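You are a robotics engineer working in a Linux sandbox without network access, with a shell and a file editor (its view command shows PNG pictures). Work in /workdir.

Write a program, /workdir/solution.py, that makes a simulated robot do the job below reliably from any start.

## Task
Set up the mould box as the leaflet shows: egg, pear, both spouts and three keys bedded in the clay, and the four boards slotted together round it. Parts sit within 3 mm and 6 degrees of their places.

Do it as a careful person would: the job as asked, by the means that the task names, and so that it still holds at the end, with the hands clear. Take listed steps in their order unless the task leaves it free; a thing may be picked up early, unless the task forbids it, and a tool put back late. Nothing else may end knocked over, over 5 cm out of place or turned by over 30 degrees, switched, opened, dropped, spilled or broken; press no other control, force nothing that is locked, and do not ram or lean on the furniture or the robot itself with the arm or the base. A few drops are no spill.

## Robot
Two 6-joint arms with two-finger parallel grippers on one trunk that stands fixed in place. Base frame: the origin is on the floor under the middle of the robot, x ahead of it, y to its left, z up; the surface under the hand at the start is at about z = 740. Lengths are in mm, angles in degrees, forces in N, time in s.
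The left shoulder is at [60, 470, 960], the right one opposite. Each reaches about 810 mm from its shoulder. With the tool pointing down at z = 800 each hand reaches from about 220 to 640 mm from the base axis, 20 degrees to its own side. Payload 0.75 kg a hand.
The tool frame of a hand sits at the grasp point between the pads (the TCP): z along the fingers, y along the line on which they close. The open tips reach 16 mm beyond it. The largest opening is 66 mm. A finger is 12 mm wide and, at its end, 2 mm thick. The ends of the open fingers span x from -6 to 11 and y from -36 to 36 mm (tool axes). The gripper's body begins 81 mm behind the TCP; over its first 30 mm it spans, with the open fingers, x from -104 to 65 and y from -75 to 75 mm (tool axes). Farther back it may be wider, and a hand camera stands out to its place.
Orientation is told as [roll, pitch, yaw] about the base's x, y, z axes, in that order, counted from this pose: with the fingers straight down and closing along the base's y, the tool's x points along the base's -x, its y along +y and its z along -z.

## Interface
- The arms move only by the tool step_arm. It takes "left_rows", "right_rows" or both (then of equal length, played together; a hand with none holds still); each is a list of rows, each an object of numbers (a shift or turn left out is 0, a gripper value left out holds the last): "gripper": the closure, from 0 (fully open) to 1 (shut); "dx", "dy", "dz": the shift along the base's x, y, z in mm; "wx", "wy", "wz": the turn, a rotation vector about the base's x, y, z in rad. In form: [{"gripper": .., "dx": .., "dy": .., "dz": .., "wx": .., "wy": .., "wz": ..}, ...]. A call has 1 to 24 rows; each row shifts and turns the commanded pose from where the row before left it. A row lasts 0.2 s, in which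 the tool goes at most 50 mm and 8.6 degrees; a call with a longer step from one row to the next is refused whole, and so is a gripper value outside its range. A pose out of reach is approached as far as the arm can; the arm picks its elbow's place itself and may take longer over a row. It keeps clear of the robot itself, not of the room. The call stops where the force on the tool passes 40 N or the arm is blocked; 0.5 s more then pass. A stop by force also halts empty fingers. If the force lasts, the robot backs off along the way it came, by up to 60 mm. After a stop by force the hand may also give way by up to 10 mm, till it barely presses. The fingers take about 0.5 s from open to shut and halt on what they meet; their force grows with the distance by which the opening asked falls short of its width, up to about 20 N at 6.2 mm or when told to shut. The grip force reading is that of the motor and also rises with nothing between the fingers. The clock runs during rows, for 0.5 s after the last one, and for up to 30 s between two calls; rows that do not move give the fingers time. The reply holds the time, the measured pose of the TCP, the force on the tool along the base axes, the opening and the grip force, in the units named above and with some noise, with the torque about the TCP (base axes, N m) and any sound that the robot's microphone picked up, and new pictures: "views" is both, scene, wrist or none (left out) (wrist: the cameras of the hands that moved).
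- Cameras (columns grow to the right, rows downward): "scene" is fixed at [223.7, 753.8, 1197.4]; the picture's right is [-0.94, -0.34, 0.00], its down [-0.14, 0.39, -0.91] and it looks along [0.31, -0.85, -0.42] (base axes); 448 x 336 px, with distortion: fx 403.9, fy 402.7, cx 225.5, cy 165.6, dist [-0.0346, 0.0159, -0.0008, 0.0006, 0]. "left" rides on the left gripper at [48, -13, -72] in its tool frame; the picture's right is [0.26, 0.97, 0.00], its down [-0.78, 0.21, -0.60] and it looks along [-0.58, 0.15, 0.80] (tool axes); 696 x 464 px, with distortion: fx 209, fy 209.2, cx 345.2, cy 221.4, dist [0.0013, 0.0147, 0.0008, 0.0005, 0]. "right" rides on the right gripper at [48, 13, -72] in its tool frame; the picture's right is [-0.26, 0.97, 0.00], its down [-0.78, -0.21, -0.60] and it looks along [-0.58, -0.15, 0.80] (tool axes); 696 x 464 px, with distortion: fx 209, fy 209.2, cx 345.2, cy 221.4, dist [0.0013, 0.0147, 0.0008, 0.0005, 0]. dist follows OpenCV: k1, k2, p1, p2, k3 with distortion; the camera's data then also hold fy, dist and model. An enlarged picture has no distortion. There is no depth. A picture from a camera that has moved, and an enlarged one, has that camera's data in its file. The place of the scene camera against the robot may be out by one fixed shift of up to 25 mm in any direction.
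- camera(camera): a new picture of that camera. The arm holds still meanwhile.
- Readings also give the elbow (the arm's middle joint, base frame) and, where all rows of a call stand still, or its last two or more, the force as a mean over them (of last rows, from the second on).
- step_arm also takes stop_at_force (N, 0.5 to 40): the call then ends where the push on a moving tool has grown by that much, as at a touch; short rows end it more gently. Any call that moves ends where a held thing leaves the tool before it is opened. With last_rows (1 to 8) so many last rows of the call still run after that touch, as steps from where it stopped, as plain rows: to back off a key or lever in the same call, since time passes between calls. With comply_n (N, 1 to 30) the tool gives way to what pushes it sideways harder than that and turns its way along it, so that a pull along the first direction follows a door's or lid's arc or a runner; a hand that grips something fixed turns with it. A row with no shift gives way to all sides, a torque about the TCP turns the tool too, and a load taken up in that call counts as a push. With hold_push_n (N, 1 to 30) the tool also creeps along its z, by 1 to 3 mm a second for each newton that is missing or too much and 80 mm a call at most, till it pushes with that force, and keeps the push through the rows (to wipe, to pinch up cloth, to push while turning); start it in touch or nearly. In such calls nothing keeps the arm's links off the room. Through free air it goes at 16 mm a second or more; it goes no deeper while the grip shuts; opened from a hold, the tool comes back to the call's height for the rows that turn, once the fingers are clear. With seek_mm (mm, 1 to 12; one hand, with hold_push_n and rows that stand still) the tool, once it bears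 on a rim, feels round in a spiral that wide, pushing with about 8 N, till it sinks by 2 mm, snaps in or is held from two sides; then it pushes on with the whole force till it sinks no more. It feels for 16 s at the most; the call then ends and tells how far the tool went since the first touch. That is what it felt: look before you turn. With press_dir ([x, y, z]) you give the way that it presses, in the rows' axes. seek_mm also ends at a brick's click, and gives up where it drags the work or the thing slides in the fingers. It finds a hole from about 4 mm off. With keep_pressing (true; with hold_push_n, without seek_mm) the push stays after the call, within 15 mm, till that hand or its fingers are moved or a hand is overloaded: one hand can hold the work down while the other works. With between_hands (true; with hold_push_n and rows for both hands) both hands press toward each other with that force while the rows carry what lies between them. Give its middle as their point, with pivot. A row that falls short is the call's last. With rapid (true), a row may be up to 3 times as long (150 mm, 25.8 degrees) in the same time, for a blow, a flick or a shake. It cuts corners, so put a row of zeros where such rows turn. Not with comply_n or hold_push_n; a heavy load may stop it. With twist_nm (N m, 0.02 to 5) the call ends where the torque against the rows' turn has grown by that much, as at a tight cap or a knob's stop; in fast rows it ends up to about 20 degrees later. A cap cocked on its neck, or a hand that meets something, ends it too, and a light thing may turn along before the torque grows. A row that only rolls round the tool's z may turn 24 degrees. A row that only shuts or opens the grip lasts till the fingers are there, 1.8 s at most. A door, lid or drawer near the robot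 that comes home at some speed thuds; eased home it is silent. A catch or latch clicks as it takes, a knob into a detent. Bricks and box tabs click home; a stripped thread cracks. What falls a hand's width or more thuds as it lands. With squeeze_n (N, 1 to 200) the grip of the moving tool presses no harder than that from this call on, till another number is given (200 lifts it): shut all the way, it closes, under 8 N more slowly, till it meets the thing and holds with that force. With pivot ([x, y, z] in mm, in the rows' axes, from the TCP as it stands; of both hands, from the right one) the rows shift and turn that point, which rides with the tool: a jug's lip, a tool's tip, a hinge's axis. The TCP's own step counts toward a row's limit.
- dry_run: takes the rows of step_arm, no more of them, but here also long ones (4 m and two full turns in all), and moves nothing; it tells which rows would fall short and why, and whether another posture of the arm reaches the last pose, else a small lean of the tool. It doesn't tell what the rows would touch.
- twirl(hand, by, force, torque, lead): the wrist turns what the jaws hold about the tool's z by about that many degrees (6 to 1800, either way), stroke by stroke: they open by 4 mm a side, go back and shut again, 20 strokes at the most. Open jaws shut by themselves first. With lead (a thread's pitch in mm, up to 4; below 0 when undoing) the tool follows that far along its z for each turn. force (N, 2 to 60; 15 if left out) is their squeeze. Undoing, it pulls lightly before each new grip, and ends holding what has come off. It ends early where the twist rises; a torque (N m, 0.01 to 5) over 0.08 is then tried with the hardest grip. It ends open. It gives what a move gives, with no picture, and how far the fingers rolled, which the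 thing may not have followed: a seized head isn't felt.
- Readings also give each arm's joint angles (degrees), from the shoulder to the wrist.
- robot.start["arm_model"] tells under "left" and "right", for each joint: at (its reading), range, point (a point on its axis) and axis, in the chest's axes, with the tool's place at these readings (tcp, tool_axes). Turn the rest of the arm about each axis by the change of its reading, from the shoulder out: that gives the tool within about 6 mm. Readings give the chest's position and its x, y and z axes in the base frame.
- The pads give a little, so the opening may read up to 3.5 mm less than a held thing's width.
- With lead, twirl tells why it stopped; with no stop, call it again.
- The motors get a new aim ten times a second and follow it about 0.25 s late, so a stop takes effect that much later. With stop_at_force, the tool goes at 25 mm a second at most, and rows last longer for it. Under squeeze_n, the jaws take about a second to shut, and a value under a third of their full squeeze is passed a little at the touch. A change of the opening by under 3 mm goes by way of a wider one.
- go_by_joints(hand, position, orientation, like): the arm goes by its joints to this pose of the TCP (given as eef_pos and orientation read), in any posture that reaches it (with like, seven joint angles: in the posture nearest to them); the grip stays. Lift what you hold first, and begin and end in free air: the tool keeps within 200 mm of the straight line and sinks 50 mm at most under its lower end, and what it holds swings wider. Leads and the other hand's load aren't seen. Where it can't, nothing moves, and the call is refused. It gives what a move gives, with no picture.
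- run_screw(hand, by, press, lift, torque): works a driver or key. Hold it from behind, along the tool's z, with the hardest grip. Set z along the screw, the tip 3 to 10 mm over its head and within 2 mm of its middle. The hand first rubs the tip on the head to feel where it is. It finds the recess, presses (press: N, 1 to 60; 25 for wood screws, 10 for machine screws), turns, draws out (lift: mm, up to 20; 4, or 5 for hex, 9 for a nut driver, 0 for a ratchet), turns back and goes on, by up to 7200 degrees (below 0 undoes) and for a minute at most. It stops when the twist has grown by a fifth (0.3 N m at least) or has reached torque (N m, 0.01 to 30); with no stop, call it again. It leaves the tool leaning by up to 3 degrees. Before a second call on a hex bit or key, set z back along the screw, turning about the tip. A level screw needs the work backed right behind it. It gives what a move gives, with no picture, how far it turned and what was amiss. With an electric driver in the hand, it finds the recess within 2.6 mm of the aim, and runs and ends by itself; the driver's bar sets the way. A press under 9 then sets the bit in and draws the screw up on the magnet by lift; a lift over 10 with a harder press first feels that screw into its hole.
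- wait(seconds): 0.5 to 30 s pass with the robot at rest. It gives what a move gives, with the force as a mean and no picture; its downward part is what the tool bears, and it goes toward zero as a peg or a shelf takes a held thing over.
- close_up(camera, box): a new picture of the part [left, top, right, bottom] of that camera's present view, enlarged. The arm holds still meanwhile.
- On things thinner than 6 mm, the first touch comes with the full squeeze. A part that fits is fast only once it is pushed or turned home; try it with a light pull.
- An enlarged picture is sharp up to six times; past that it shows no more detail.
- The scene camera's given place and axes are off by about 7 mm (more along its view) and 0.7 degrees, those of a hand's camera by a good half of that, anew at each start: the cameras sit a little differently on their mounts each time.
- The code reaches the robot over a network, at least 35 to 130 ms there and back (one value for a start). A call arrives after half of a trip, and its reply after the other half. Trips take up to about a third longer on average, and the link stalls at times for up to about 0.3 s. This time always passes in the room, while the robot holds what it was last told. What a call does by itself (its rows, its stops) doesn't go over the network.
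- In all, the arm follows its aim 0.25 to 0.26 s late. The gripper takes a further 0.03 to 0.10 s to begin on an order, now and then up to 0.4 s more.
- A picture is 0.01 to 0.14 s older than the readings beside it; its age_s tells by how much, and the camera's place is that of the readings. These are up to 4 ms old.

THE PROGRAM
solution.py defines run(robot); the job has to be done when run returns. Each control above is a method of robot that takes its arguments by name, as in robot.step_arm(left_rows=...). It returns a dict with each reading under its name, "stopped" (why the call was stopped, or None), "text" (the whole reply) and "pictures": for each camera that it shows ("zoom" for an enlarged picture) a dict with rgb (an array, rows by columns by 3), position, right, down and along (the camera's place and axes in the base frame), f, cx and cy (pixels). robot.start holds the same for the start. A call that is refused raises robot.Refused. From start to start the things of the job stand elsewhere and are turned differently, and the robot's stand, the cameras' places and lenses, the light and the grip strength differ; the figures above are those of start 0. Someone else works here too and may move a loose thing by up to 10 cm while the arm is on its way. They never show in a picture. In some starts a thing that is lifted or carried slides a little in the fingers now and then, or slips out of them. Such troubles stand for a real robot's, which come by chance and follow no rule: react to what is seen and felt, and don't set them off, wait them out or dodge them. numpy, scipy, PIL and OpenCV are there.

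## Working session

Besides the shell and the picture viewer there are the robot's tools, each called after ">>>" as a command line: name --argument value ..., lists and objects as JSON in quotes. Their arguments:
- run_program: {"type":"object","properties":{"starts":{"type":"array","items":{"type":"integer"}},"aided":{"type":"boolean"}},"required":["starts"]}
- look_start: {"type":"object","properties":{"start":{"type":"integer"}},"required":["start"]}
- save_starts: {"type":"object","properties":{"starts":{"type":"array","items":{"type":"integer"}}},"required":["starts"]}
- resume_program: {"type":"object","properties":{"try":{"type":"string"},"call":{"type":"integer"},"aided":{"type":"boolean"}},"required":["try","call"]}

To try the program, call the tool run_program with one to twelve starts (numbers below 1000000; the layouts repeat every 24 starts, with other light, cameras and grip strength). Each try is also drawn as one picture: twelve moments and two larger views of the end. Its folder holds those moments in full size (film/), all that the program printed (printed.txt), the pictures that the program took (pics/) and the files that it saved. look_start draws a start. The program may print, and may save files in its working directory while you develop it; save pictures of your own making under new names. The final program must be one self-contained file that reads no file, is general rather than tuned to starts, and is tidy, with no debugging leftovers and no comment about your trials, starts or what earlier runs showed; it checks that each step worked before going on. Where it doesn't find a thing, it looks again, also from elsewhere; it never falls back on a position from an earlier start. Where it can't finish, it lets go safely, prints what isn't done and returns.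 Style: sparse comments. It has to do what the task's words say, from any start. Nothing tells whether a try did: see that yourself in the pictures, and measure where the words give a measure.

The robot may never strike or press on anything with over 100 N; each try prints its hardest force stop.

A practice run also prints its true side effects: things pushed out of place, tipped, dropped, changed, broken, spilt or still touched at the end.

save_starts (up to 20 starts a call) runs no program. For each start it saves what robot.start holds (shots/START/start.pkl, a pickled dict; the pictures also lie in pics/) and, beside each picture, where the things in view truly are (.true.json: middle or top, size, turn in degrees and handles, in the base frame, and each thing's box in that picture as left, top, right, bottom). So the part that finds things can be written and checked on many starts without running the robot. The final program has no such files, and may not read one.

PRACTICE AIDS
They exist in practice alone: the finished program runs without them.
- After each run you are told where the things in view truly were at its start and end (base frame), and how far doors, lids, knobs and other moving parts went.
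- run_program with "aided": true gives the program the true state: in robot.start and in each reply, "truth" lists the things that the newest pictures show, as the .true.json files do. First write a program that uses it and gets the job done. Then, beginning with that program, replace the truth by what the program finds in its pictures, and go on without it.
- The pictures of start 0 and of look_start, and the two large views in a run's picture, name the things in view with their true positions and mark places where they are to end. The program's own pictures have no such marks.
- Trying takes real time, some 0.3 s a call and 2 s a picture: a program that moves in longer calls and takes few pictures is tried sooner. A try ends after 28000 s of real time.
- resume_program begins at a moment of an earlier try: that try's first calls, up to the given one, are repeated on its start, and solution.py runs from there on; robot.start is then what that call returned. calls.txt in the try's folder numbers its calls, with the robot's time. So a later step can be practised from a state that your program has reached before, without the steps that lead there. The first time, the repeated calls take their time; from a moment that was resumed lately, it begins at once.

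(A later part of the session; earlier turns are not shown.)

```bash
cd /workdir; cat dev/p4_things.py dev/p5_plan.py
```

```text
# ------------------------------------------------------- the things of the job

SLATE_TOP, BATTEN_TOP, CLAY_TOP = 18.0, 34.0, 46.0
CLAY_X, CLAY_Y = 68.0, 58.0
BATTENS = [((-50, 50), y, (SLATE_TOP, BATTEN_TOP)) for y in ((68.5, 80.5), (-80.5, -68.5))]
KEY_HOLES = ((0, 44), (54, -44), (-54, -44))
EGG_BED = ((30, 8), (24.3, 16.2), (18, 19.9), (10, 21), (2.5, 20.3), (-5, 18.9), (-12.5, 15.9), (-19, 10.9), (-24, 5))
PEAR_BED = ((30, 8), (25.3, 17.6), (18.5, 21.7), (10, 21.9), (2, 19.2), (-5.5, 15.2), (-13.5, 11.8), (-21.5, 10.4), (-28, 5.6))


def rectangle(x0, x1, y0, y1):
    return [(x0, y0), (x1, y0), (x1, y1), (x0, y1)]


def block(shape, x, y, z, material, spacing=4.0):
    shape.prism(rectangle(*x, *y), (X, Y, Z), *z, material, spacing)
    shape.piece(corners(x, y, z))


def mould_shape():
    """Origin on the table; the spouts' grooves open toward +y."""
    shape = Faceted()
    block(shape, (-110, 110), (-100, 100), (0, SLATE_TOP), "slate", 7)
    for batten in BATTENS:
        block(shape, *batten, "wood")
    plan = [(-CLAY_X, -CLAY_Y), (CLAY_X, -CLAY_Y)] + [(x, CLAY_Y) for x in (CLAY_X, 44, 16, -16, -44, -CLAY_X)]
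    shape.prism(plan, (X, Y, Z), SLATE_TOP, CLAY_TOP, "clay", skip=lambda p: p[2] > 40 and abs(abs(p[0]) - 30) < 1)
    shape.piece(corners((-CLAY_X, CLAY_X), (-CLAY_Y, CLAY_Y), (SLATE_TOP, CLAY_TOP)))
    for x, bed in ((-30, EGG_BED), (30, PEAR_BED)):
        side = [(CLAY_Y, 14), *bed]
        shape.hollow([(x - r, y) for y, r in side] + [(x + r, y) for y, r in side[::-1]], CLAY_TOP, "clay")
    for x, y in KEY_HOLES:
        shape.hollow([(x + 6.1 * np.cos(t), y + 6.1 * np.sin(t)) for t in np.linspace(0, 2 * np.pi, 15)], CLAY_TOP, "clay")
    return shape


MOULD = mould_shape()

# Small parts turn about z, which runs to the blunt end, the spout's wide end or the key's dome.
PARTS = {
    "egg": Turned([(-26, 0), (-26, 4), (-22, 10), (-15.5, 15), (-8, 17.9), (-0.5, 19.5), (7, 20), (14.8, 18.9),
                   (21.2, 15.2), (26.1, 7), (26.1, 0)], "white"),
    "pear": Turned([(-28, 0), (-27.9, 4.7), (-22.5, 9.3), (-14.5, 10.8), (-9, 12.4), (-5, 14.9), (1, 18.3), (9, 21),
                    (17.4, 20.7), (21.1, 19), (24.2, 16.5), (28.1, 7), (28.1, 0)], "green", cuts=(-14.5, -9, -5)),
    "spout": Turned([(-13.6, 0), (-13.6, 7.15), (13.6, 13.15), (13.6, 0)], "yellow"),
    "key": Turned([(-13.1, 0), (-13.1, 4.5), (-11.8, 5.7), (-3.11, 5.7), (-3.1, 9.6), (4, 9.5), (8, 8.2), (11.2, 5.2),
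                   (13, 1.8), (13.1, 0)], "red", cuts=(-3.11,)),
}
THICK, HIGH = 9.0, 80.0
LONG_AT, SHORT_AT, SLOT, TAB = 63.25, 73.25, 5.5, 15.25


def board_shape(slot, up, material):
    """Origin in the middle, x along it and z up. Beyond each slot is a tab."""
    shape, half = Faceted(), slot + SLOT + TAB
    notch = [(SLOT + 1.5, 40), (SLOT, 37), (SLOT, -0.5), (-SLOT, -0.5), (-SLOT, 37), (-SLOT - 1.5, 40)]
    plan = [(-half, -40), (half, -40), (half, 40), *[(s * slot + x, z) for s in (1, -1) for x, z in notch], (-half, 40)]
    shape.prism([(up * x, up * z) for x, z in plan], (X, Z, Y), -THICK / 2, THICK / 2, material)
    for x, z in (((-half, half), (-40, -0.5)), ((SLOT - slot, slot - SLOT), (-0.5, 40)),
                 ((slot + SLOT, half), (-0.5, 40)), ((-half, -slot - SLOT), (-0.5, 40))):
        shape.piece(corners(x, (-THICK / 2, THICK / 2), up * np.array(z)))
    shape.stress, shape.half, shape.up = 1.7 * X, half, up
    return shape


def solid(*boxes):
    shape = Faceted()
    for box in boxes:
        shape.piece(corners(*box))
    return shape


def rack_shape():
    shape = solid(((-40, 40), (-90, 90), (0, 8)), ((-40, 40), (-84.3, 84.3), (8, 28)))
    ribs = [pose[1, 3] + side * 10.3 for _, pose in RACKED[::-1] for side in (1, -1)]
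    comb = [(y + dy, z) for y in ribs for dy, z in ((5, 8), (5, 28), (-5, 28), (-5, 8))]
    shape.prism([(-90, 0), (90, 0), (90, 8), *comb, (-90, 8)], (Y, Z, X), -40, 40, "wood")
    shape.rows = [row for row in shape.rows if abs(row[0]) > 39.9 or abs(row[1]) > 84]
    return shape


def prop_shape(half_x, half_y, height, ribs=()):
    shape = solid(*[((x - half, x + half), (y - 2, y + 2), (height, 28.5)) for x, half, rows in ribs for y in rows])
    block(shape, (-half_x, half_x), (-half_y, half_y), (0, height), "wood", 6)
    return shape


SPOUT_STANDS = ((-25, 13, 34.0), (85, 13, 34.0))
MODEL_REST = prop_shape(115, 40, 6, [(-85, 22, (20.5, 2, -18)), (30, 22, (17, -13))] + [(x, 14, (21, 3.5)) for x, _, _ in SPOUT_STANDS])
KEY_BLOCK = prop_shape(75, 20, 16)
BOARDS = {"long": board_shape(SHORT_AT, 1, "white"), "short": board_shape(LONG_AT, -1, "wood")}
RACKED = [(kind, frame((0, y, 48))) for kind, y in (("long", -69), ("short", -23), ("long", 23), ("short", 69))]
RACK = rack_shape()
SHAPES = {"mould": MOULD, "rack": RACK, **PARTS, **BOARDS}
PLATFORM = (solid(((-400, 175), (-700, 700), (0, 890))), np.eye(4))

LYING, ACROSS = rot(-X * np.pi / 2), rot(Z * np.pi / 2)
# The leaflet's order, in the mould's frame.
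PLACES = [("egg", frame((-30, 3, CLAY_TOP), LYING)), ("pear", frame((30, 1, CLAY_TOP), LYING)),
          *[("spout", frame((x, 44, CLAY_TOP), LYING)) for x in (-30, 30)],
          *[("key", frame((x, y, CLAY_TOP + 4))) for x, y in KEY_HOLES],
          *[("long", frame((0, y, SLATE_TOP + HIGH / 2))) for y in (LONG_AT, -LONG_AT)],
          *[("short", frame((x, 0, SLATE_TOP + HIGH / 2), ACROSS)) for x in (SHORT_AT, -SHORT_AT)]]
# How a small part rests on a flat top: the height of its middle, and its axis' rise.
RESTS = {"egg": [(19, 17 * DEG), (26, -90 * DEG)], "pear": [(17, 20 * DEG), (28, -90 * DEG)], "key": [(13, 90 * DEG), (9.5, 0)],
         "spout": [(9.8, 12 * DEG), (13.6, 90 * DEG), (13.6, -90 * DEG)]}
SPOUT_HIGH = SPOUT_STANDS[0][2]


def resting(point, toward, rise):
    return frame(point, rot(Z * toward) @ rot(Y * (np.pi / 2 - rise)))


class Thing:
    def __init__(self, kind, pose, slot=None):
        self.kind, self.pose, self.slot = kind, pose, slot
        self.place, self.seated, self.proven, self.doubted, self.pressed = None, None, False, False, False

    @property
    def shape(self):
        return SHAPES[self.kind]

    @property
    def body(self):
        return self.shape, self.pose


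# ----------------------------------------------------------------- the gripper

OPEN, TIP, PAD_X = 66.0, 16.0, 2.8
# A finger's sections: z, x from and to, and its inner and outer y beyond half the opening.
FINGER = np.array([(TIP, -2.3, 7.9, 0, 1.5), (-14.6, -13.2, 13.7, 3, 15.5), (-40, -29, 28, 3, 28), (-68, -29, 28, 3, 28)])
HOUSING = (((-25, 25), (-75, 75), (-92, -68)), ((-116, -60), (-30, 30), (-130, -88)),
           ((40, 65), (-34, 34), (-84, -62)), ((-45, 45), (-45, 45), (-200, -92)))
LENS = np.array([48.0, 0, -72])


def finger_section(z, gap, side):
    x0, x1, inner, outer = (np.interp(-z, -FINGER[:, 0], column) for column in FINGER.T[1:])
    return corners((x0, x1), side * (0.51 * gap + np.array([inner, outer])), [z])


@functools.cache
def fingers(gap):
    """The fingers as a camera sees them; only their ends' edges are known well."""
    shape = Faceted()
    for side in (-1, 1):
        sections = [finger_section(z, gap, side) for z in FINGER[:, 0]]
        shape.convex(np.concatenate(sections[:2]), "black", 1.9)
        shape.piece(np.concatenate(sections[1:]))
    shape.rows = [row for row in shape.rows if row[2] > FINGER[1, 0] + 0.1]
    return shape


def with_margin(points, margin):
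    return np.c_[points, np.broadcast_to(margin, len(points))]


@functools.cache
def finger_points(gap):
    sections = [finger_section(z, gap, side) for z in (16, 11, 5, -2, -10, -20, -30, -42) for side in (-1, 1)]
    points = np.concatenate([np.r_[s, (s[:2] + s[2:]) / 2] for s in sections])
    return with_margin(points, 0.06 * (TIP - points[:, 2]))


def housing_points():
    points = []
    for box in HOUSING:
        grid = corners(*(np.linspace(a, b, int(np.ceil((b - a) / 24)) + 1) for a, b in box))
        points.append(grid[(np.isclose(grid, [a for a, _ in box]) | np.isclose(grid, [b for _, b in box])).sum(1) >= 2])
    return with_margin(np.concatenate(points), 8.0)


HOUSING_POINTS = housing_points()
FOREARM_SHAPE = solid(((-40, 40), (-40, 40), (-30, FOREARM + 30)))
HOUSING_SHAPE = solid(*HOUSING)


# ------------------------------------------------------------------- planning

LONGEST = 598.0
# Where a thing is pinched: the place on its axis, its width there, and how far the tips reach past it.
PINCH = {"egg": (5.0, 40, 5.0), "pear": (12.0, 42, 5.0), "spout": (1.0, 22, 1.5), "key": (0.5, 19, 2.5),
         "long": (40.0, THICK, 20.0), "short": (40.0, THICK, 20.0)}
# From how far beyond and above its place a thing comes down.
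STROKE = {"egg": (0, 0, 20), "pear": (0, 0, 20), "spout": (0, 0, 15), "key": (0, 0, 20), "long": (11, 0, 56), "short": (0, 0, 88)}
# The hand turned half round, with the pads where they were.
FLIP = frame(2 * PAD_X * X, rot(Z * np.pi))


def beyond(value, start, scale):
    return (np.maximum(value - start, 0) / scale)**2


def lifted(frames, height):
    frames = np.array(frames)
    frames[..., 2, 3] += height
    return frames


def lean_of(frames):
    return np.arccos(np.clip(-frames[..., 2, 2], -1, 1))


def strain(hand, frames):
    """How awkward these tool frames are for the arm; infinite where it can't take them."""
    q, span = inverse(hand, frames)
    room = np.minimum(q - JOINT_LOW, JOINT_HIGH - q).min(-1)
    cost = (beyond(span, 550, 25) + beyond(-q[..., 4], -35 * DEG, 12 * DEG) + beyond(q[..., 4], 100 * DEG, 8 * DEG)
            + beyond(abs(q[..., 3]), 60 * DEG, 30 * DEG) + beyond(-room, -12 * DEG, 7 * DEG))
    return np.where((span < LONGEST) & (room > 0) & (q[..., 4] > 15 * DEG) & (abs(q[..., 3]) < 115 * DEG), cost, np.inf)


def clearance(frames, points, bodies, floor=TABLE):
    """For each frame, the least room between its points (with their margins) and the bodies."""
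    room = np.zeros(len(frames))
    for i in range(0, len(frames), 200):
        part = frames[i:i + 200]
        placed = points[:, :3] @ part[:, :3, :3].transpose(0, 2, 1) + part[:, None, :3, 3]
        found = placed[..., 2] - floor
        for shape, pose in bodies:
            box = apply(pose, shape.tips)
            near = ((placed > box.min(0) - 35) & (placed < box.max(0) + 35)).all(-1)
            if near.any():
                found[near] = np.minimum(found[near], shape.distance(apply(inv(pose), placed[near])))
        room[i:i + 200] = (found - points[:, 3]).min(1)
    return room


def pinch(point, depth, pitch):
    """The tool at a point of a thing, closing along its y and tipped by pitch from its -z."""
    return frame(point, rot(Y * pitch) @ hand_axes(0)) @ frame((-PAD_X, 0, depth - TIP))


def board_grasps(board):
    """By the upper edge, best in the middle; a fallen board also by its lower edge or an end, or by a tab if it lies flat."""
    leans = np.arange(-56, 57, 7)
    edges = ([((x, 0, 20), pitch, beyond(abs(x), 0, 8)) for x in (-36, -24, -14, -7, 0, 7, 14, 24, 36) for pitch in leans]
             + [((x, 0, -20), 180 + pitch, 12) for x in (-30, 0, 30) for pitch in leans[::2]]
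             + [((board.half - 20, 0, -18 * board.up), 90 + pitch, 12) for pitch in leans[::2]])
    tab = frame((board.half - TAB / 2, 0, 22 * board.up), ACROSS)
    return ([(pinch(point, 0, pitch * DEG), cost) for point, pitch, cost in edges]
            + [(tab @ pinch(0 * Z, 2, side * pitch * DEG), 12) for side in (-1, 1) for pitch in (30, 40, 46, 50, 54, 58, 62, 90, 120)])


@functools.cache
def grasps(kind):
    """The ways to hold a thing, as tool frames in its own, and what speaks against each."""
    if kind in BOARDS:
        ways = board_grasps(BOARDS[kind])
    else:
        z, _, depth = PINCH[kind]
        ways = [(pinch(z * Z, depth, pitch * DEG), 0) for pitch in (range(0, 151, 5) if kind == "key" else range(20, 161, 7))]
    frames = np.array([T @ flip for T, _ in ways for flip in (np.eye(4), FLIP)])
    costs = np.repeat([cost for _, cost in ways], 2)
    free = clearance(frames, HOUSING_POINTS, [(SHAPES[kind], np.eye(4))], -999) > 0
    return frames[free], costs[free]


def by_tab(kind, grasp):
    return (kind in BOARDS) & (abs(grasp[..., 0, 1]) > 0.7)


def hooks(side):
    """Tool frames in the mould's with one open finger behind a batten or in a bed, the opening, and their costs."""
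    tip, gap, rolls = ((0, 65.3 * side[1], 22), 46, (14, 17, 20)) if side[1] else ((43 * side[0], 10, 32), 32, (0, 7, 14))
    ways = list(itertools.product(rolls, range(-48, 49, 8), (np.eye(4), FLIP)))
    frames = np.array([frame(tip, np.c_[np.cross(side, Z), side, Z] @ rot(-X * roll * DEG)) @ pinch(gap / 2 * Y, 0, pitch * DEG) @ flip
                       for roll, pitch, flip in ways])
    room = clearance(frames, finger_points(gap), [(MOULD, np.eye(4))], 0) if side[1] else np.full(len(ways), 9.0)
    return frames, gap, beyond(-room, -2, 1.2) + [beyond(roll, 0, 20) for roll, _, _ in ways]


@functools.cache
def turns(kind, step=8):
    """The turns that leave a thing as it was."""
    return np.array([frame(R=rot(Z * a * DEG)) for a in range(0, 360, 180 if kind in BOARDS else step)])


def nearest_turn(kind, pose, like):
    options = pose @ turns(kind, 1)
    return options[(options[:, :3, :3] * like[:3, :3]).sum((1, 2)).argmax()]


def offset(thing, place):
    """A thing's shift from its place, and its turn."""
    pose = nearest_turn(thing.kind, thing.pose, place)
    return pose[:3, 3] - place[:3, 3], norm(rotvec(pose[:3, :3] @ place[:3, :3].T))


def backed(T, distance):
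    return T @ frame(-distance * Z)


def rate(hand, kind, frames, bodies, placing):
    """The cost of taking or leaving a thing with the tool at these frames, and how much higher the fingers must stay."""
    shape, frames = frames.shape[:-2], frames.reshape(-1, 4, 4)
    lean = lean_of(frames)
    sight = np.arcsin(frames[:, 2, :3] @ unit(LENS - [PAD_X, 0, 10]))
    cost = beyond(lean, 0, 35 * DEG) + beyond(lean, 42 * DEG, 8 * DEG) + beyond(-sight, -50 * DEG, 18 * DEG if placing else 35 * DEG)
    cost[lean > 62 * DEG] = np.inf
    live = np.isfinite(cost)
    stroke = frame(STROKE[kind] if placing else 30 * Z)
    cost[live] += np.maximum(strain(hand, frames[live]), strain(hand, stroke @ frames[live]))
    live, width = np.isfinite(cost), PINCH[kind][1]
    room = clearance(frames[live], HOUSING_POINTS, bodies)
    cost[live] += np.where(room > -3, beyond(-room, -8, 6), np.inf)
    live, raised = np.flatnonzero(np.isfinite(cost)), np.zeros(len(cost))
    points = np.r_[finger_points(width), finger_points(width + (6 if placing else 14))]
    best = np.full(len(live), np.inf)
    for height in range(0, 1 if kind in BOARDS else (9 if placing else 5) if kind == "key" else 15 if placing else 7, 2):
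        shortfall = (height / (2 if not placing else 4 if kind == "key" else 6))**2
        still = np.flatnonzero(best > shortfall)
        room = clearance(lifted(frames[live[still]], height), points, bodies)
        here = shortfall + np.where(room > -1, beyond(-room, -2, 1.5) if placing else beyond(-room, -5, 2.5), np.inf)
        raised[live[still[here < best[still]]]] = np.clip(height - room, 0, height)[here < best[still]]
        best[still] = np.minimum(best[still], here)
    cost[live] += best
    return cost.reshape(shape), raised.reshape(shape)


def rate_grasps(hand, kind, pose, bodies, placing):
    """For each grasp of a thing at this pose, its least cost and the tool's frame for that."""
    frames = pose @ turns(kind)[None] @ grasps(kind)[0][:, None]
    cost, raised = rate(hand, kind, frames, bodies, placing)
    return cost.min(1) + grasps(kind)[1] / 2, lifted(frames, raised)[np.arange(len(frames)), cost.argmin(1)]
```

```bash
cd /workdir; cat dev/harness.py | head -220; cat dev/x_inject.py dev/x_dropfull.py
```

```text
# ======================= development only
import pickle, os, io, time as _time
np.set_printoptions(precision=1, suppress=True, linewidth=200)
LOG = open("log.txt", "w", buffering=1)
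class Counting:
    def __init__(s, robot): s.r, s.n, s.t, s.start, s.Refused, s.last = robot, 0, 0., robot.start, robot.Refused, robot.start; s.pics = 0
    def __getattr__(s, name):
        f = getattr(s.r, name)
        def call(**k):
            s.n += 1
            r = f(**k); s.t = r.get("time_s", s.t) or s.t; s.last = r; s.pics += len(r.get("pictures") or {})
            for t in r.get("truth") or []: TRUTH[t["name"]] = [u for u in r["truth"] if u["name"] == t["name"]]
            return r
        return call
ROBOT = None; TRUTH = {}
def log(*a):
    print("%3d %5.0f" % (ROBOT.n, ROBOT.t), *[("%.2f" % v if isinstance(v, (float, np.floating)) else v) for v in a], file=LOG)
def six(T): return as_six(T) / [1, 1, 1, DEG, DEG, DEG]
def overlay(name, P, fits, text=""):
    im = P.rgb[..., ::-1].clip(0, 255).astype("u1").copy()
    for f in fits:
        if f is not None and hasattr(f, "detail"):
            for uv, g in zip(P.project(f.detail[0]), f.detail[1]):
                if abs(uv).max() < 3000: cv2.circle(im, (int(uv[0] * 4), int(uv[1] * 4)), 5, (255, 60, 0) if g > .2 else (0, 0, 255), -1, cv2.LINE_AA, 2)
    t = "%d %s %s" % (ROBOT.n, name, text + " ".join("%.2f" % f.support for f in fits if f is not None))
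    cv2.putText(im, t, (5, 24), 0, .8, (0, 0, 0), 4); cv2.putText(im, t, (5, 24), 0, .8, (0, 255, 255), 2)
    cv2.imwrite("o%03d_%s.jpg" % (ROBOT.n, name), im, [cv2.IMWRITE_JPEG_QUALITY, 80])
def spy(cls, name, after):
    f = getattr(cls, name)
    def g(self, *a, **k):
        r = f(self, *a, **k); after(self, r, *a, **k); return r
    setattr(cls, name, g)
def _s(self, r, view, *a, **k):
    if r: overlay("mould", view, [r]); log("mould", view.arm.hand if hasattr(view, "arm") else "scene", r.support, r.seen, six(inv(self.mould.pose @ CLAY_MIDDLE) @ r.pose @ CLAY_MIDDLE))
spy(World, "fit_mould", _s)
def _s(self, r, view, *a, **k): overlay("rack", view, [r]); log("rack", r.support, r.seen, six(r.pose))
spy(World, "fit_rack", _s)
def _s(self, r, arm): log("mount", arm.hand, six(arm.mount))
spy(World, "find_fingers", _s)
def _s(self, r): log("calibrated", six(self.mould.pose), *[(a.offsets / DEG, six(a.extra)) for a in self.arms])
spy(World, "study_mould", _s)
_fr = fit_resting
def fit_resting(view, kind, *a):
    r = _fr(view, kind, *a); overlay(kind, view, [r]); log("part", kind, r.support, r.seen, r.pose[:3, 3], heading(r.pose[:3, 2]) / DEG, np.arcsin(r.pose[2, 2].clip(-1, 1)) / DEG); return r
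MOVES = []
def _s(self, r, path, **k): MOVES.append((ROBOT.n, self.hand, self.aim, self.q, self.goal, self.way, self.trim, self.force, self.moment))
spy(Arm, "follow", _s)
def _s(self, r, T, onward, *a):
    ms = [m for m in MOVES[-4:] if np.allclose(m[4], self.goal)]
    log("arrive", r, *[self.frame_at(m[3])[:3, 3] - T[:3, 3] for m in ms], "way", self.way, "trim", np.round(self.trim / DEG, 2).tolist())
spy(Arm, "arrive", _s)
def _s(self, r, arm, views):
    for i, v in enumerate(views): overlay("held%d" % i, v, [r])
    one = Fit(views[:1], arm.held.shape, r.pose, [2, 2, 2, .05, .05, .05], 3, self.bodies())
    G = inv(arm.grasp); log("held", arm.held.kind, len(views), r.support, r.seen, "gap", arm.gap, "at", G[:3, 3], "axis", np.round(G[:3, 2], 3).tolist(), "shift", r.shift / [1, 1, 1, DEG, DEG, DEG], "one", one.pose[:3, 3] - r.pose[:3, 3], angle(one.pose[:3, 2], r.pose[:3, 2]) / DEG)
    keep("held", arm.held.kind, views, r.pose, self)
spy(World, "fit_held", _s)
KEPT = []
def against_truth(kind, pose, mould):
    name = NAMES[kind]
    if name in TRUTH and "mould board" in TRUTH:
        m = TRUTH["mould board"][0]; M = flat(*m["centre"][:2], m["yaw"] * DEG); mine = apply(inv(mould), pose[:3, 3])
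        t = min(TRUTH[name], key=lambda t: norm(apply(inv(M), t["centre"]) - mine))
        log("  truth: est-true", mine - apply(inv(M), t["centre"]), "est", mine, "tilt", t["tilt"])
LAST = {}
spy(World, "sight_mould", lambda self, r, view: LAST.update(mould=r))
def keep(what, kind, views, pose, w):
    if len(views) > 1: against_truth(kind, pose, LAST["mould"])
    KEPT.append((what, kind, ROBOT.n, [(cv2.imencode(".png", v.rgb.clip(0, 255).astype("u1"))[1], v.focal, v.centre, v.pose, v.cast, getattr(v, "gap", None), getattr(v, "tool", None), [(a.pose, round(a.gap)) for a in w.arms if not a.watching]) for v in views], pose, w.mould.pose, [(t.kind, t.pose, t.place) for t in w.things]))
HUNTS = []
def hunted(w, kind, views, fit, wide):
    if len(views) < 2: return log("hunt first", kind)
    pack = lambda views: [(cv2.imencode(".png", v.rgb.clip(0, 255).astype("u1"))[1], v.focal, v.centre, v.pose, v.cast, v.gap, v.tool) for v in views]
    for i, v in enumerate(views): overlay("hunt%d" % i, v, [fit])
    log("hunt", kind, len(views), *([fit.support, fit.seen, fit.pose[:3, 3], "y", np.round(fit.pose[:3, 1], 2).tolist(), "z", np.round(fit.pose[:3, 2], 2).tolist()] if fit else []), "truth", [(t["centre"], t["tilt"]) for t in TRUTH.get(NAMES[kind], [])])
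    HUNTS.append((kind, ROBOT.n, pack(views), w.mould.pose, w.rack and w.rack.pose, [(t.kind, t.pose, t.place) for t in w.things], TRUTH.get(NAMES[kind]), TRUTH.get("mould board"), pack(wide)))
    pickle.dump(HUNTS, open("hunts.pkl", "wb"))
NAMES = {"long": "long board", "short": "short board", "key": "mould key", "spout": "pouring spout", "egg": "clay egg", "pear": "clay pear"}
def _s(self, r, arm, thing): log("refit", thing.kind, thing.pose[:3, 3])
spy(World, "refit", _s)
def tool(T): return "at %s lean %.0f to %.0f camx %.0f" % (T[:3, 3], np.arccos(-T[2, 2]) / DEG, heading(T[:3, 2]) / DEG, heading(T[:3, 0]) / DEG)
def _s(self, r, index): log("=== plan", index, r[1].kind, r[0].hand, "cost", self.detail, len(r[3][0]), tool(r[2]))
spy(Job, "plan", _s)
def _s(self, r, arm, poses, onward): log("delivery station", r[0], "of", len(poses), "raised", r[2], tool(poses[r[0]] @ r[1] @ arm.grasp))
spy(Job, "delivery", _s)
_lower = Job.lower
def lower(self, arm, stages, *a):
    k = len(MOVES); miss = getattr(self, "detail", None); r = _lower(self, arm, stages, *a); M = self.mould.pose[:3, :3]
    log("lower", r, "miss", miss, *[(arm.frame_at(m[3])[:3, 3] - arm.frame_at(m[4])[:3, 3]) @ M for m in MOVES[k:]], "F", arm.force); self.detail = None
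    return r
Job.lower = lower
_slide = Arm.slide
def slide(self, T, *a):
    k = len(MOVES); log("slide", self.hand, tool(self.pose), "to", T[:3, 3], "gap", self.gap)
    try: _slide(self, T, *a)
    finally: log("slid", *[(self.frame_at(m[3])[:3, 3] - self.frame_at(m[4])[:3, 3], m[7]) for m in MOVES[k:]], "gap", self.gap)
Arm.slide = slide
def _s(self, r, thing): log("pressed", thing.kind)
spy(Job, "press", _s)
def _s(self, r, thing): log("dislodged", thing.kind, r is not None)
spy(Job, "dislodge", _s)
def hook(self, thing, fit, views, shift, turn):
    for i, v in enumerate(views): overlay("set%d_%d" % (i, thing.place), v, [fit])
    log("set", thing.place, thing.kind, thing.seated, fit.support, "off", shift, "turn", turn / DEG, len(views)); keep("set", thing.kind, views, fit.pose, self)
Job.detail_hook = hook
_advance = Job.advance
def advance(self, index):
    if not self.occupant(index) and not os.path.exists("state_%d.pkl" % index): checkpoint(self, index)
    return _advance(self, index)
Job.advance = advance
class Pk(pickle.Pickler):
    def persistent_id(s, o):
        if o is ROBOT: return "ROBOT"
        if isinstance(o, (Faceted, Turned)):
            for k, v in [*SHAPES.items(), ("rest", MODEL_REST), ("block", KEY_BLOCK), ("platform", PLATFORM[0])]:
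                if o is v: return "shape " + k
        if isinstance(o, type) and o.__name__ in ("Job", "Arm", "Thing"): return "class " + o.__name__
class Upk(pickle.Unpickler):
    def persistent_load(s, k):
        return ROBOT if k == "ROBOT" else globals()[k[6:]] if k[:5] == "class" else {**SHAPES, "rest": MODEL_REST, "block": KEY_BLOCK, "platform": PLATFORM[0]}[k[6:]]
def checkpoint(job, name):
    job.detail = None
    with open("state_%s.pkl" % name, "wb") as f: Pk(f).dump((job, ROBOT.n))
    log("checkpoint", name)
def finish():
    pickle.dump(KEPT, open("kept.pkl", "wb")); pickle.dump(MOVES, open("moves.pkl", "wb"))
STATE = None
class Enough(BaseException): pass
COUNT = [0, 8]; SAID = []
def troubled(error):
    log("TROUBLE", error); COUNT[0] += 1
    if not isinstance(error, Trouble): print("CRASH", __import__("traceback").format_exc()[-900:])
    SAID.append(str(error))
    if COUNT[0] >= COUNT[1] or SAID[-2:] == [str(error)] * 2 and "not found" in str(error): raise Enough(str(error))
def begin(robot):
    global ROBOT
    import base64, zlib
    ROBOT = Counting(robot)
    if STATE:
        ROBOT.start = {"pictures": pickle.loads(zlib.decompress(base64.b64decode(LENSES)))}
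        job, ROBOT.n = Upk(io.BytesIO(zlib.decompress(base64.b64decode(STATE)))).load()
    else:
        job = Job(ROBOT)
    pickle.dump({c: {**p, "rgb": 0 * p["rgb"]} for c, p in ROBOT.start["pictures"].items()}, open("lenses.pkl", "wb"))
    return job
def work(self):
    if not self.mould:
        self.persist(self.take_stock, self.calibrate(), tries=4)
        checkpoint(self, "a")
    if not self.occupant(BEDDED):
        self.persist(self.complete, BEDDED, tries=4)
        checkpoint(self, "b")
        self.attempt(self.draw_rack)
    self.persist(self.complete, len(PLACES), tries=4)
    checkpoint(self, "z")
    self.attempt(self.restore_rack)
Job.work = work

INJECT = {"left": 0, "seen": set()}
def arm_inject(kinds):
    _pick, _follow = Job.pick, Arm.follow
    def pick(self, arm, thing, T):
        _pick(self, arm, thing, T)
        key = next(i for i in range(11) if PLACES[i][0] == thing.kind and not self.occupant(i))
        if thing.kind in kinds and key not in INJECT["seen"]:
            INJECT["seen"].add(key); INJECT["arm"] = arm
    def follow(self, path, **k):
        if INJECT.get("arm") is self and self.held and len(path) > 5 and "gap" in k:
            INJECT["arm"] = None
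            rng = np.random.default_rng(int(abs(self.q).sum() * 1e6))
            part = path[:max(2, int(len(path) * min(rng.uniform(0.1, 1.0)**1.3, 1)))]
            _follow(self, part, hold=0)
            log("INJECT drop", self.held.kind, "at", self.held.pose[:3, 3], "from mould", len(part), len(path))
            self.grip(self.gap + 14); self.send([{"dx": 0.0}] * 3); self.grip(0)
            COUNT[0] -= 1
            raise Trouble("injected")
        return _follow(self, path, **k)
    Job.pick, Arm.follow = pick, follow
arm_inject(BOARDS); COUNT[1] = 9
```

```bash
cd /workdir; for s in 160 169; do echo == $s; ./L 041_start$s "TROUBLE|INJECT|hunt|slid|deliv|Giving|plan " 0 99999 170 | tail -32; done
```

```text
== 160
435 756 INJECT drop long at [467.4 252.7 897. ] from mould 7 18
438 760 TROUBLE injected
442 762 hunt first long
445 766 hunt long 2 0.92 1677.53 [386.5 300.8 759.8] y [0.34, -0.13, -0.93] z [-0.87, 0.34, -0.36] truth [[390.0, 301.0, 759.0], 111), [535.0, 272.0, 788.0], 0)]
445 766 === plan 7 long left cost 0.29 1 at [533.7 277.7 823.5] lean 7 to -113 camx -113
454 792 delivery station 0 of 1 raised 0.00 at [466.8 89.3 831.5] lean 6 to -5 camx -3
478 835 === plan 8 long left cost 55.22 25 at [335.6 227.9 766.3] lean 9 to 160 camx -21
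486 853 delivery station 22 of 25 raised 0.00 at [312.8 86.3 758.1] lean 30 to 0 camx 180
487 857 TROUBLE no clear way for the left hand
488 860 delivery station 21 of 26 raised 0.00 at [331.2 193.7 758.1] lean 30 to -180 camx -0
489 862 INJECT drop long at [377.2 294.8 847.2] from mould 4 8
492 865 TROUBLE injected
496 868 hunt first long
499 872 hunt long 2 0.97 1690.51 [378.4 292. 749.8] y [-0.1, 0.03, 0.99] z [-0.96, 0.25, -0.1] truth [[381.0, 292.0, 749.0], 96), [475.0, 89.0, 798.0], 0)]
499 872 === plan 8 long left cost 49.73 24 at [331.7 214.8 761.5] lean 6 to -16 camx -14
507 894 delivery station 23 of 24 raised 0.00 at [278.3 306.4 758.9] lean 1 to 153 camx 180
517 918 === plan 8 long left cost 28.98 27 at [283.3 308. 756.5] lean 44 to -180 camx -0
526 940 delivery station 8 of 27 raised 0.00 at [ 386.4 -111.1 809.8] lean 46 to -31 camx -29
535 960 === plan 8 long right cost 1.02 1 at [ 358.9 -188.2 813.9] lean 21 to -120 camx -120
546 986 delivery station 0 of 1 raised 0.00 at [458.1 -36.8 829.5] lean 21 to -4 camx -3
567 1018 === plan 9 short left cost 7.72 1 at [494.2 301.2 819.5] lean 35 to -113 camx -113
579 1048 delivery station 0 of 1 raised 0.00 at [541.7 33.7 828.2] lean 35 to -93 camx -93
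580 1052 INJECT drop short at [530.2 27.8 925.1] from mould 15 18
583 1056 TROUBLE injected
587 1060 hunt first short
590 1063 hunt short 2 0.89 809.24 [534.4 23.9 837.2] y [-0.96, 0.01, -0.27] z [-0.27, 0.0, 0.96] truth [[536.0, 21.0, 839.0], 16), [578.0, 254.0, 788.0], 0)]
590 1063 TROUBLE no hand can reach the short's place
590 1063 TROUBLE no hand can reach the short's place
590 1063 TROUBLE no hand can reach the short's place
590 1063 TROUBLE no hand can reach the short's place
590 1063 TROUBLE no hand can reach the short's place
590 1063 TROUBLE no hand can reach the short's place
== 169
486 816 hunt long 2 0.88 1697.63 [542.1 180.5 764.8] y [-0.16, -0.08, -0.98] z [0.12, 0.99, -0.1] truth [[542.0, 179.0, 763.0], 96), [461.0, 85.0, 798.0], 0)]
493 838 slide left at [349.3 252.8 822.1] lean 0 to 46 camx -99 to [311.6 257.7 822.1] gap 8.20
498 846 slid ([1.2, 0.1, 0.5], [4.3, -2.2, -2.2]) ([0.3, 0.6, 0.3], [3.5, -2.4, -3. ]) ([0.4, 0.5, 0.3], [3.1, -1.6, -2.7]) ([0.2, 0.4, 0. ], [3.7, -3.3, -2.7]) ([0. , 0.
503 852 TROUBLE no hand can take the long
507 856 hunt first long
510 859 hunt long 2 0.98 1651.76 [539.6 178.1 757.1] y [0.03, 0.24, 0.97] z [0.12, 0.96, -0.25] truth [[542.0, 179.0, 754.0], 104), [461.0, 85.0, 798.0], 0)]
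516 878 slide left at [310.2 259. 821.6] lean 0 to 120 camx -99 to [272.7 265.2 821.6] gap 8.20
521 885 slid ([1.7, 0.6, 0.3], [3.9, -3. , -1.6]) ([0.6, 0.1, 0.4], [2.9, -1.7, -1.9]) ([-0.3, -0. , 0.2], [3.7, -2.2, -3.1]) ([0.6, -0.1, 0.3], [4. , -2.5, -1.8]) ([0.2,
526 891 TROUBLE no hand can take the long
530 895 hunt first long
533 899 hunt long 2 0.92 1577.05 [540.6 179.2 755.4] y [0.06, 0.24, 0.97] z [0.12, 0.96, -0.25] truth [[542.0, 179.0, 754.0], 104), [461.0, 85.0, 798.0], 0)]
533 899 === plan 8 long left cost 27.59 27 at [459.1 220.4 763.8] lean 50 to -99 camx 85
541 927 TROUBLE the left arm stopped: stopped in row 9 (left hand): the held thing left the tool; the commanded pose is now the measured one
547 935 hunt first long
550 940 hunt long 2 0.91 1809.42 [538.9 179.6 754. ] y [-0.02, -0.25, -0.97] z [0.12, 0.96, -0.25] truth [[540.0, 179.0, 754.0], 104), [461.0, 85.0, 798.0], 0)]
550 940 === plan 8 long left cost 33.16 27 at [456.7 219.3 759.5] lean 46 to -96 camx 83
553 956 TROUBLE the long is not where it was
559 965 hunt first long
562 968 hunt long 2 0.91 1477.37 [557.7 268. 748.4] y [-0.02, 0.01, 1.0] z [0.14, 0.99, -0.0] truth [[558.0, 268.0, 744.0], 90), [461.0, 85.0, 798.0], 0)]
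562 968 === plan 8 long left cost 25.10 23 at [476.1 309. 759.1] lean 40 to -97 camx 81
570 991 delivery station 8 of 23 raised 0.00 at [ 405.6 -118.8 814.8] lean 50 to -30 camx -31
579 1012 === plan 8 long right cost 0.87 1 at [ 377.7 -192.9 813.9] lean 21 to -120 camx -120
591 1044 delivery station 0 of 1 raised 0.00 at [476.7 -41.8 831.5] lean 21 to 12 camx 11
613 1080 === plan 9 short left cost 2.45 1 at [365. 258.4 819.5] lean 35 to -99 camx -99
624 1108 delivery station 0 of 1 raised 0.00 at [542. 49.1 827.9] lean 35 to -79 camx -78
625 1111 INJECT drop short at [489.9 138.2 914.2] from mould 11 17
628 1114 TROUBLE injected
632 1118 hunt first short
635 1121 hunt short 2 0.89 1214.51 [493. 154.4 829.7] y [-1.0, 0.0, -0.01] z [-0.01, 0.74, 0.67] truth [[274.0, 263.0, 788.0], 0), [495.0, 156.0, 829.0], 48)]
635 1121 TROUBLE no hand can reach the short's place
635 1121 TROUBLE no hand can reach the short's place
635 1121 TROUBLE no hand can reach the short's place
```

```bash
cd /workdir; for s in 162 165 166; do echo == $s; ./L 041_start$s "TROUBLE|INJECT|hunt|deliv|Giving|plan |held" 0 99999 190 | tail -22; done; echo == 164;  ./L 041_start164 "TROUBLE|INJECT|hunt|deliv|Giving|plan |disl|slid" 0 99999 190 | tail -32
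```

```text
== 162
735 1285 === plan 10 short left cost 96.22 27 at [378.3 303.2 761.7] lean 7 to -92 camx 178
743 1305 held short 1 0.79 197.19 gap 15.10 at [ 23.5 -76.6 13.3] axis [1.0, 0.006, 0.003] shift [ 0.3 -0.3 -0. 0.6 0. 0.2] one [-0.2 0. 0.2] 0.13
743 1305 TROUBLE the short can't be put down as it is held
744 1308 delivery station 22 of 28 raised 0.00 at [385. 376.5 758.7] lean 1 to 103 camx -180
745 1310 INJECT drop short at [366.6 273.2 831.7] from mould 5 9
748 1313 TROUBLE injected
786 1392 TROUBLE a short was not found
823 1477 hunt first short
826 1481 hunt short 2 0.91 1647.30 [365.1 275.2 748.1] y [-0.0, -0.0, 1.0] z [-1.0, 0.03, -0.0] truth [[374.0, 269.0, 744.0], 90), [326.0, 47.0, 798.0], 1)]
826 1481 === plan 10 short left cost 96.00 27 at [392.5 350.6 762.1] lean 0 to 8 camx 178
835 1504 held short 1 0.82 193.74 gap 15.10 at [ 23.9 -76.6 12.8] axis [1.0, 0.004, 0.012] shift [-0.3 -0.2 -0.1 0.3 -0.3 -0.1] one [-0.1 0. 0.1] 0.10
835 1504 TROUBLE the short can't be put down as it is held
836 1506 delivery station 22 of 28 raised 0.00 at [385.8 376.5 758. ] lean 1 to 132 camx -180
839 1509 held short 1 0.86 193.63 gap 15.10 at [ 23.9 -76.5 12.7] axis [1.0, 0.004, 0.004] shift [-0. 0.1 0.5 0.3 0.4 -0. ] one [-0. 0. 0.] 0.02
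848 1525 === plan 10 short left cost 35.04 27 at [373.7 223.6 755.6] lean 50 to 0 camx 180
855 1540 TROUBLE the short is not in the hand
862 1551 hunt first short
865 1554 hunt short 2 0.94 1742.67 [357. 310.7 747.8] y [-0.0, -0.01, -1.0] z [-1.0, 0.0, 0.0] truth [[365.0, 309.0, 744.0], 90), [326.0, 47.0, 798.0], 1)]
865 1554 === plan 10 short left cost 32.95 27 at [367.8 234.4 757.4] lean 40 to -1 camx 0
871 1578 TROUBLE something is in the left hand's way
873 1581 === plan 10 short left cost 36.71 27 at [368.2 236.8 757.5] lean 50 to -0 camx -180
879 1596 TROUBLE something is in the left hand's way
== 165
588 1007 held short 1 0.92 420.30 gap 15.20 at [-18. 76.2 11.8] axis [-1.0, 0.004, 0.005] shift [-0.1 -0.3 -0.6 0.2 0.2 -0.1] one [0. 0. 0.1] 0.06
588 1007 TROUBLE the short can't be put down as it is held
589 1010 delivery station 20 of 24 raised 0.00 at [344.4 348.1 756.4] lean 0 to 152 camx -0
592 1014 held short 1 0.85 419.89 gap 15.20 at [-18. 76. 11.7] axis [-1.0, 0.003, 0.007] shift [ 0.2 -0.2 -0.2 0.1 0.1 0.1] one [0. 0. 0.] 0.04
600 1029 === plan 10 short left cost 101.02 23 at [350.5 196.7 758.5] lean 0 to 90 camx 180
609 1050 held short 1 0.83 367.86 gap 15.20 at [22.6 75.7 12.5] axis [1.0, -0.004, 0.004] shift [ 0. -0.5 -0.1 -0.3 -0.1 0.1] one [ 0. -0. 0.] 0.01
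609 1050 TROUBLE the short can't be put down as it is held
610 1053 delivery station 20 of 24 raised 0.00 at [348.4 196.2 757. ] lean 0 to -165 camx 180
612 1055 held short 1 0.74 367.84 gap 15.20 at [22.6 75.6 12.5] axis [1.0, -0.003, 0.005] shift [ 0. -0.1 -0.2 0.1 -0.1 0. ] one [ 0. -0. 0.] 0.01
620 1070 === plan 10 short left cost 101.02 23 at [345. 197. 758.5] lean 0 to 90 camx 0
630 1092 held short 1 0.80 341.43 gap 15.20 at [-18. -76.2 15. ] axis [-1.0, 0.0, 0.004] shift [-0.4 0. 0.3 0.6 -0.2 -0.1] one [-0. -0. -0.1] 0.09
630 1092 TROUBLE the short can't be put down as it is held
631 1095 delivery station 20 of 24 raised 0.00 at [344. 195.8 759.6] lean 0 to -161 camx -0
633 1097 held short 1 0.79 339.02 gap 15.20 at [-18. -76.4 14.9] axis [-1.0, 0.0, 0.003] shift [ 0. -0.2 -0.3 -0.1 -0.1 0. ] one [0. 0. 0.1] 0.09
642 1114 === plan 10 short left cost 101.17 23 at [350.6 348.8 758.5] lean 0 to 90 camx -180
652 1135 held short 1 0.86 185.73 gap 15.20 at [ 21.5 -76.4 11.5] axis [1.0, 0.007, 0.017] shift [-0.3 -0.2 0.3 0.5 -0. 0.1] one [-0.1 0. 0.1] 0.08
652 1135 TROUBLE the short can't be put down as it is held
653 1138 delivery station 20 of 24 raised 0.00 at [347.1 348.4 756.7] lean 1 to 140 camx -180
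656 1142 held short 1 0.84 189.72 gap 15.20 at [ 21.5 -76.4 11.4] axis [1.0, 0.008, 0.016] shift [-0. -0. 0. 0.1 0.1 0. ] one [-0. -0. 0.] 0.02
664 1157 === plan 10 short left cost 101.21 23 at [346. 348.8 758.5] lean 0 to 90 camx -0
673 1178 held short 1 0.93 429.37 gap 15.20 at [-19.4 76.2 14.5] axis [-1.0, 0.003, 0.002] shift [ 0. -0.2 -0.6 0.1 0.2 -0.2] one [0. 0. 0.] 0.06
673 1178 TROUBLE the short can't be put down as it is held
== 166
662 1174 hunt short 2 0.79 1708.78 [518.3 287.7 761.2] y [0.4, 0.04, 0.92] z [0.91, 0.08, -0.4] truth [[351.0, 47.0, 798.0], 0), [518.0, 288.0, 760.0], 114)]
662 1174 === plan 10 short left cost 96.04 23 at [506.2 210. 784.3] lean 7 to 4 camx -175
670 1194 held short 1 0.78 441.14 gap 15.20 at [-16.7 76. 25.8] axis [-0.864, 0.005, 0.503] shift [-0. -0.4 0.1 -0.2 0.4 -0.1] one [-0. -0. 0.] 0.02
670 1194 TROUBLE the short can't be put down as it is held
671 1197 delivery station 23 of 24 raised 0.00 at [530.3 168.1 758.1] lean 30 to 0 camx 180
673 1200 held short 1 0.72 450.91 gap 15.20 at [-16.7 76.4 26. ] axis [-0.868, 0.007, 0.497] shift [-0. 0.3 0.6 -0.2 -0.4 -0. ] one [ 0.1 0.1 -0. ] 0.05
681 1213 === plan 10 short left cost 97.00 23 at [540.9 317.5 758.5] lean 0 to -90 camx 180
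691 1232 held short 1 0.84 321.43 gap 15.20 at [-21.7 -76.3 12.4] axis [-1.0, 0.007, -0.007] shift [ 0.1 -0.1 0.4 0.6 25.6 -0.2] one [-0.5 -0.1 0.2] 0.51
691 1232 TROUBLE the short can't be put down as it is held
692 1234 delivery station 23 of 24 raised 0.00 at [537. 320.3 757.8] lean 1 to 124 camx 180
695 1237 held short 1 0.73 345.24 gap 15.20 at [-20.9 -76.5 11.2] axis [-1.0, -0.002, -0.009] shift [ 0.1 0. -1. 0.1 -0.1 0.5] one [-0.2 -0.1 0.7] 0.16
703 1252 === plan 10 short left cost 97.29 23 at [534.6 167.8 758.5] lean 0 to -90 camx -0
711 1273 TROUBLE the left arm stopped: stopped in row 13 (left hand): the held thing left the tool; the commanded pose is now the measured one
719 1283 hunt first short
722 1287 hunt short 2 0.88 1658.14 [556.9 242. 745.2] y [0.01, -0.0, -1.0] z [1.0, 0.01, 0.01] truth [[351.0, 47.0, 798.0], 0), [557.0, 242.0, 744.0], 90)]
722 1287 === plan 10 short left cost 97.03 23 at [538. 165.5 759.1] lean 1 to -6 camx -180
729 1311 TROUBLE the short is not in the hand
735 1318 hunt first short
738 1322 hunt short 2 0.82 1807.98 [621. 266.2 745.5] y [-0.0, 0.0, 1.0] z [1.0, -0.01, 0.0] truth [[351.0, 47.0, 798.0], 0), [621.0, 266.0, 744.0], 90)]
738 1322 === plan 10 short left cost 96.70 23 at [602.2 342.8 759.1] lean 0 to -41 camx 180
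746 1343 held short 1 0.84 315.84 gap 15.20 at [-21.1 -76.4 10.5] axis [-1.0, 0.009, -0.007] shift [-0.2 -0.4 -0. 1.5 25.5 -0.5] one [-0.6 -0.1 0.2] 0.63
746 1343 TROUBLE the short can't be put down as it is held
== 164
102 204 === plan 0 egg left cost 3.07 1 at [292.7 15.5 769.3] lean 25 to -109 camx -89
112 226 delivery station 0 of 1 raised 6.13 at [502.5 83. 796.8] lean 10 to -76 camx -86
127 245 === plan 1 pear right cost 4.48 1 at [ 413.3 -201. 771.9] lean 17 to -177 camx -164
136 266 delivery station 0 of 1 raised 7.10 at [443.6 60.9 793.8] lean 36 to 90 camx 93
154 290 === plan 2 spout right cost 7.00 1 at [ 527.8 -306.9 786.9] lean 15 to -165 camx 178
163 308 delivery station 0 of 1 raised 10.31 at [499.7 33.5 797.5] lean 33 to 29 camx 100
184 333 slide right at [502.3 -4.5 804.5] lean 28 to 60 camx 77 to [501.3 15.2 802.9] gap 0.00
187 337 slid ([-0.4, -1. , 0.7], [-5.7, -5.2, 1. ]) ([0.9, -1.1, -0.6], [-5.9, -6.4, 0.1]) ([1. , -1.1, -0.6], [-5.5, -6.5, 0.3]) gap 0.00
193 342 === plan 3 spout right cost 4.31 1 at [ 528.6 -198.9 788.3] lean 8 to 149 camx 180
203 360 delivery station 0 of 1 raised 12.21 at [442.5 32.4 794. ] lean 20 to 28 camx 97
224 386 === plan 4 key left cost 0.61 1 at [286.3 -49.6 764.1] lean 15 to -130 camx -132
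235 410 delivery station 0 of 1 raised 0.00 at [473.6 45.8 802.2] lean 15 to -77 camx -77
259 438 === plan 5 key left cost 0.47 1 at [351.9 16.9 766.4] lean 5 to 2 camx 4
269 463 delivery station 0 of 1 raised 2.18 at [412.2 122.1 800. ] lean 5 to 34 camx 31
294 491 === plan 6 key left cost 11.22 40 at [702.3 169.5 765.4] lean 40 to -28 camx 152
302 512 TROUBLE the left arm stopped: stopped in row 3 (left hand): the held thing left the tool; the commanded pose is now the measured one
304 515 === plan 6 key left cost 12.19 40 at [698.4 171.8 770.6] lean 40 to -27 camx 151
306 521 TROUBLE the key is not where it was
328 554 dislodged key False
328 554 TROUBLE no hand can take the key
350 595 dislodged key False
350 595 TROUBLE no hand can take the key
372 636 dislodged key False
372 636 TROUBLE no hand can take the key
394 678 dislodged key False
394 678 TROUBLE no hand can take the key
416 720 dislodged key False
416 720 TROUBLE no hand can take the key
438 761 dislodged key False
438 761 TROUBLE no hand can take the key
460 802 dislodged key False
460 802 TROUBLE no hand can take the key
```

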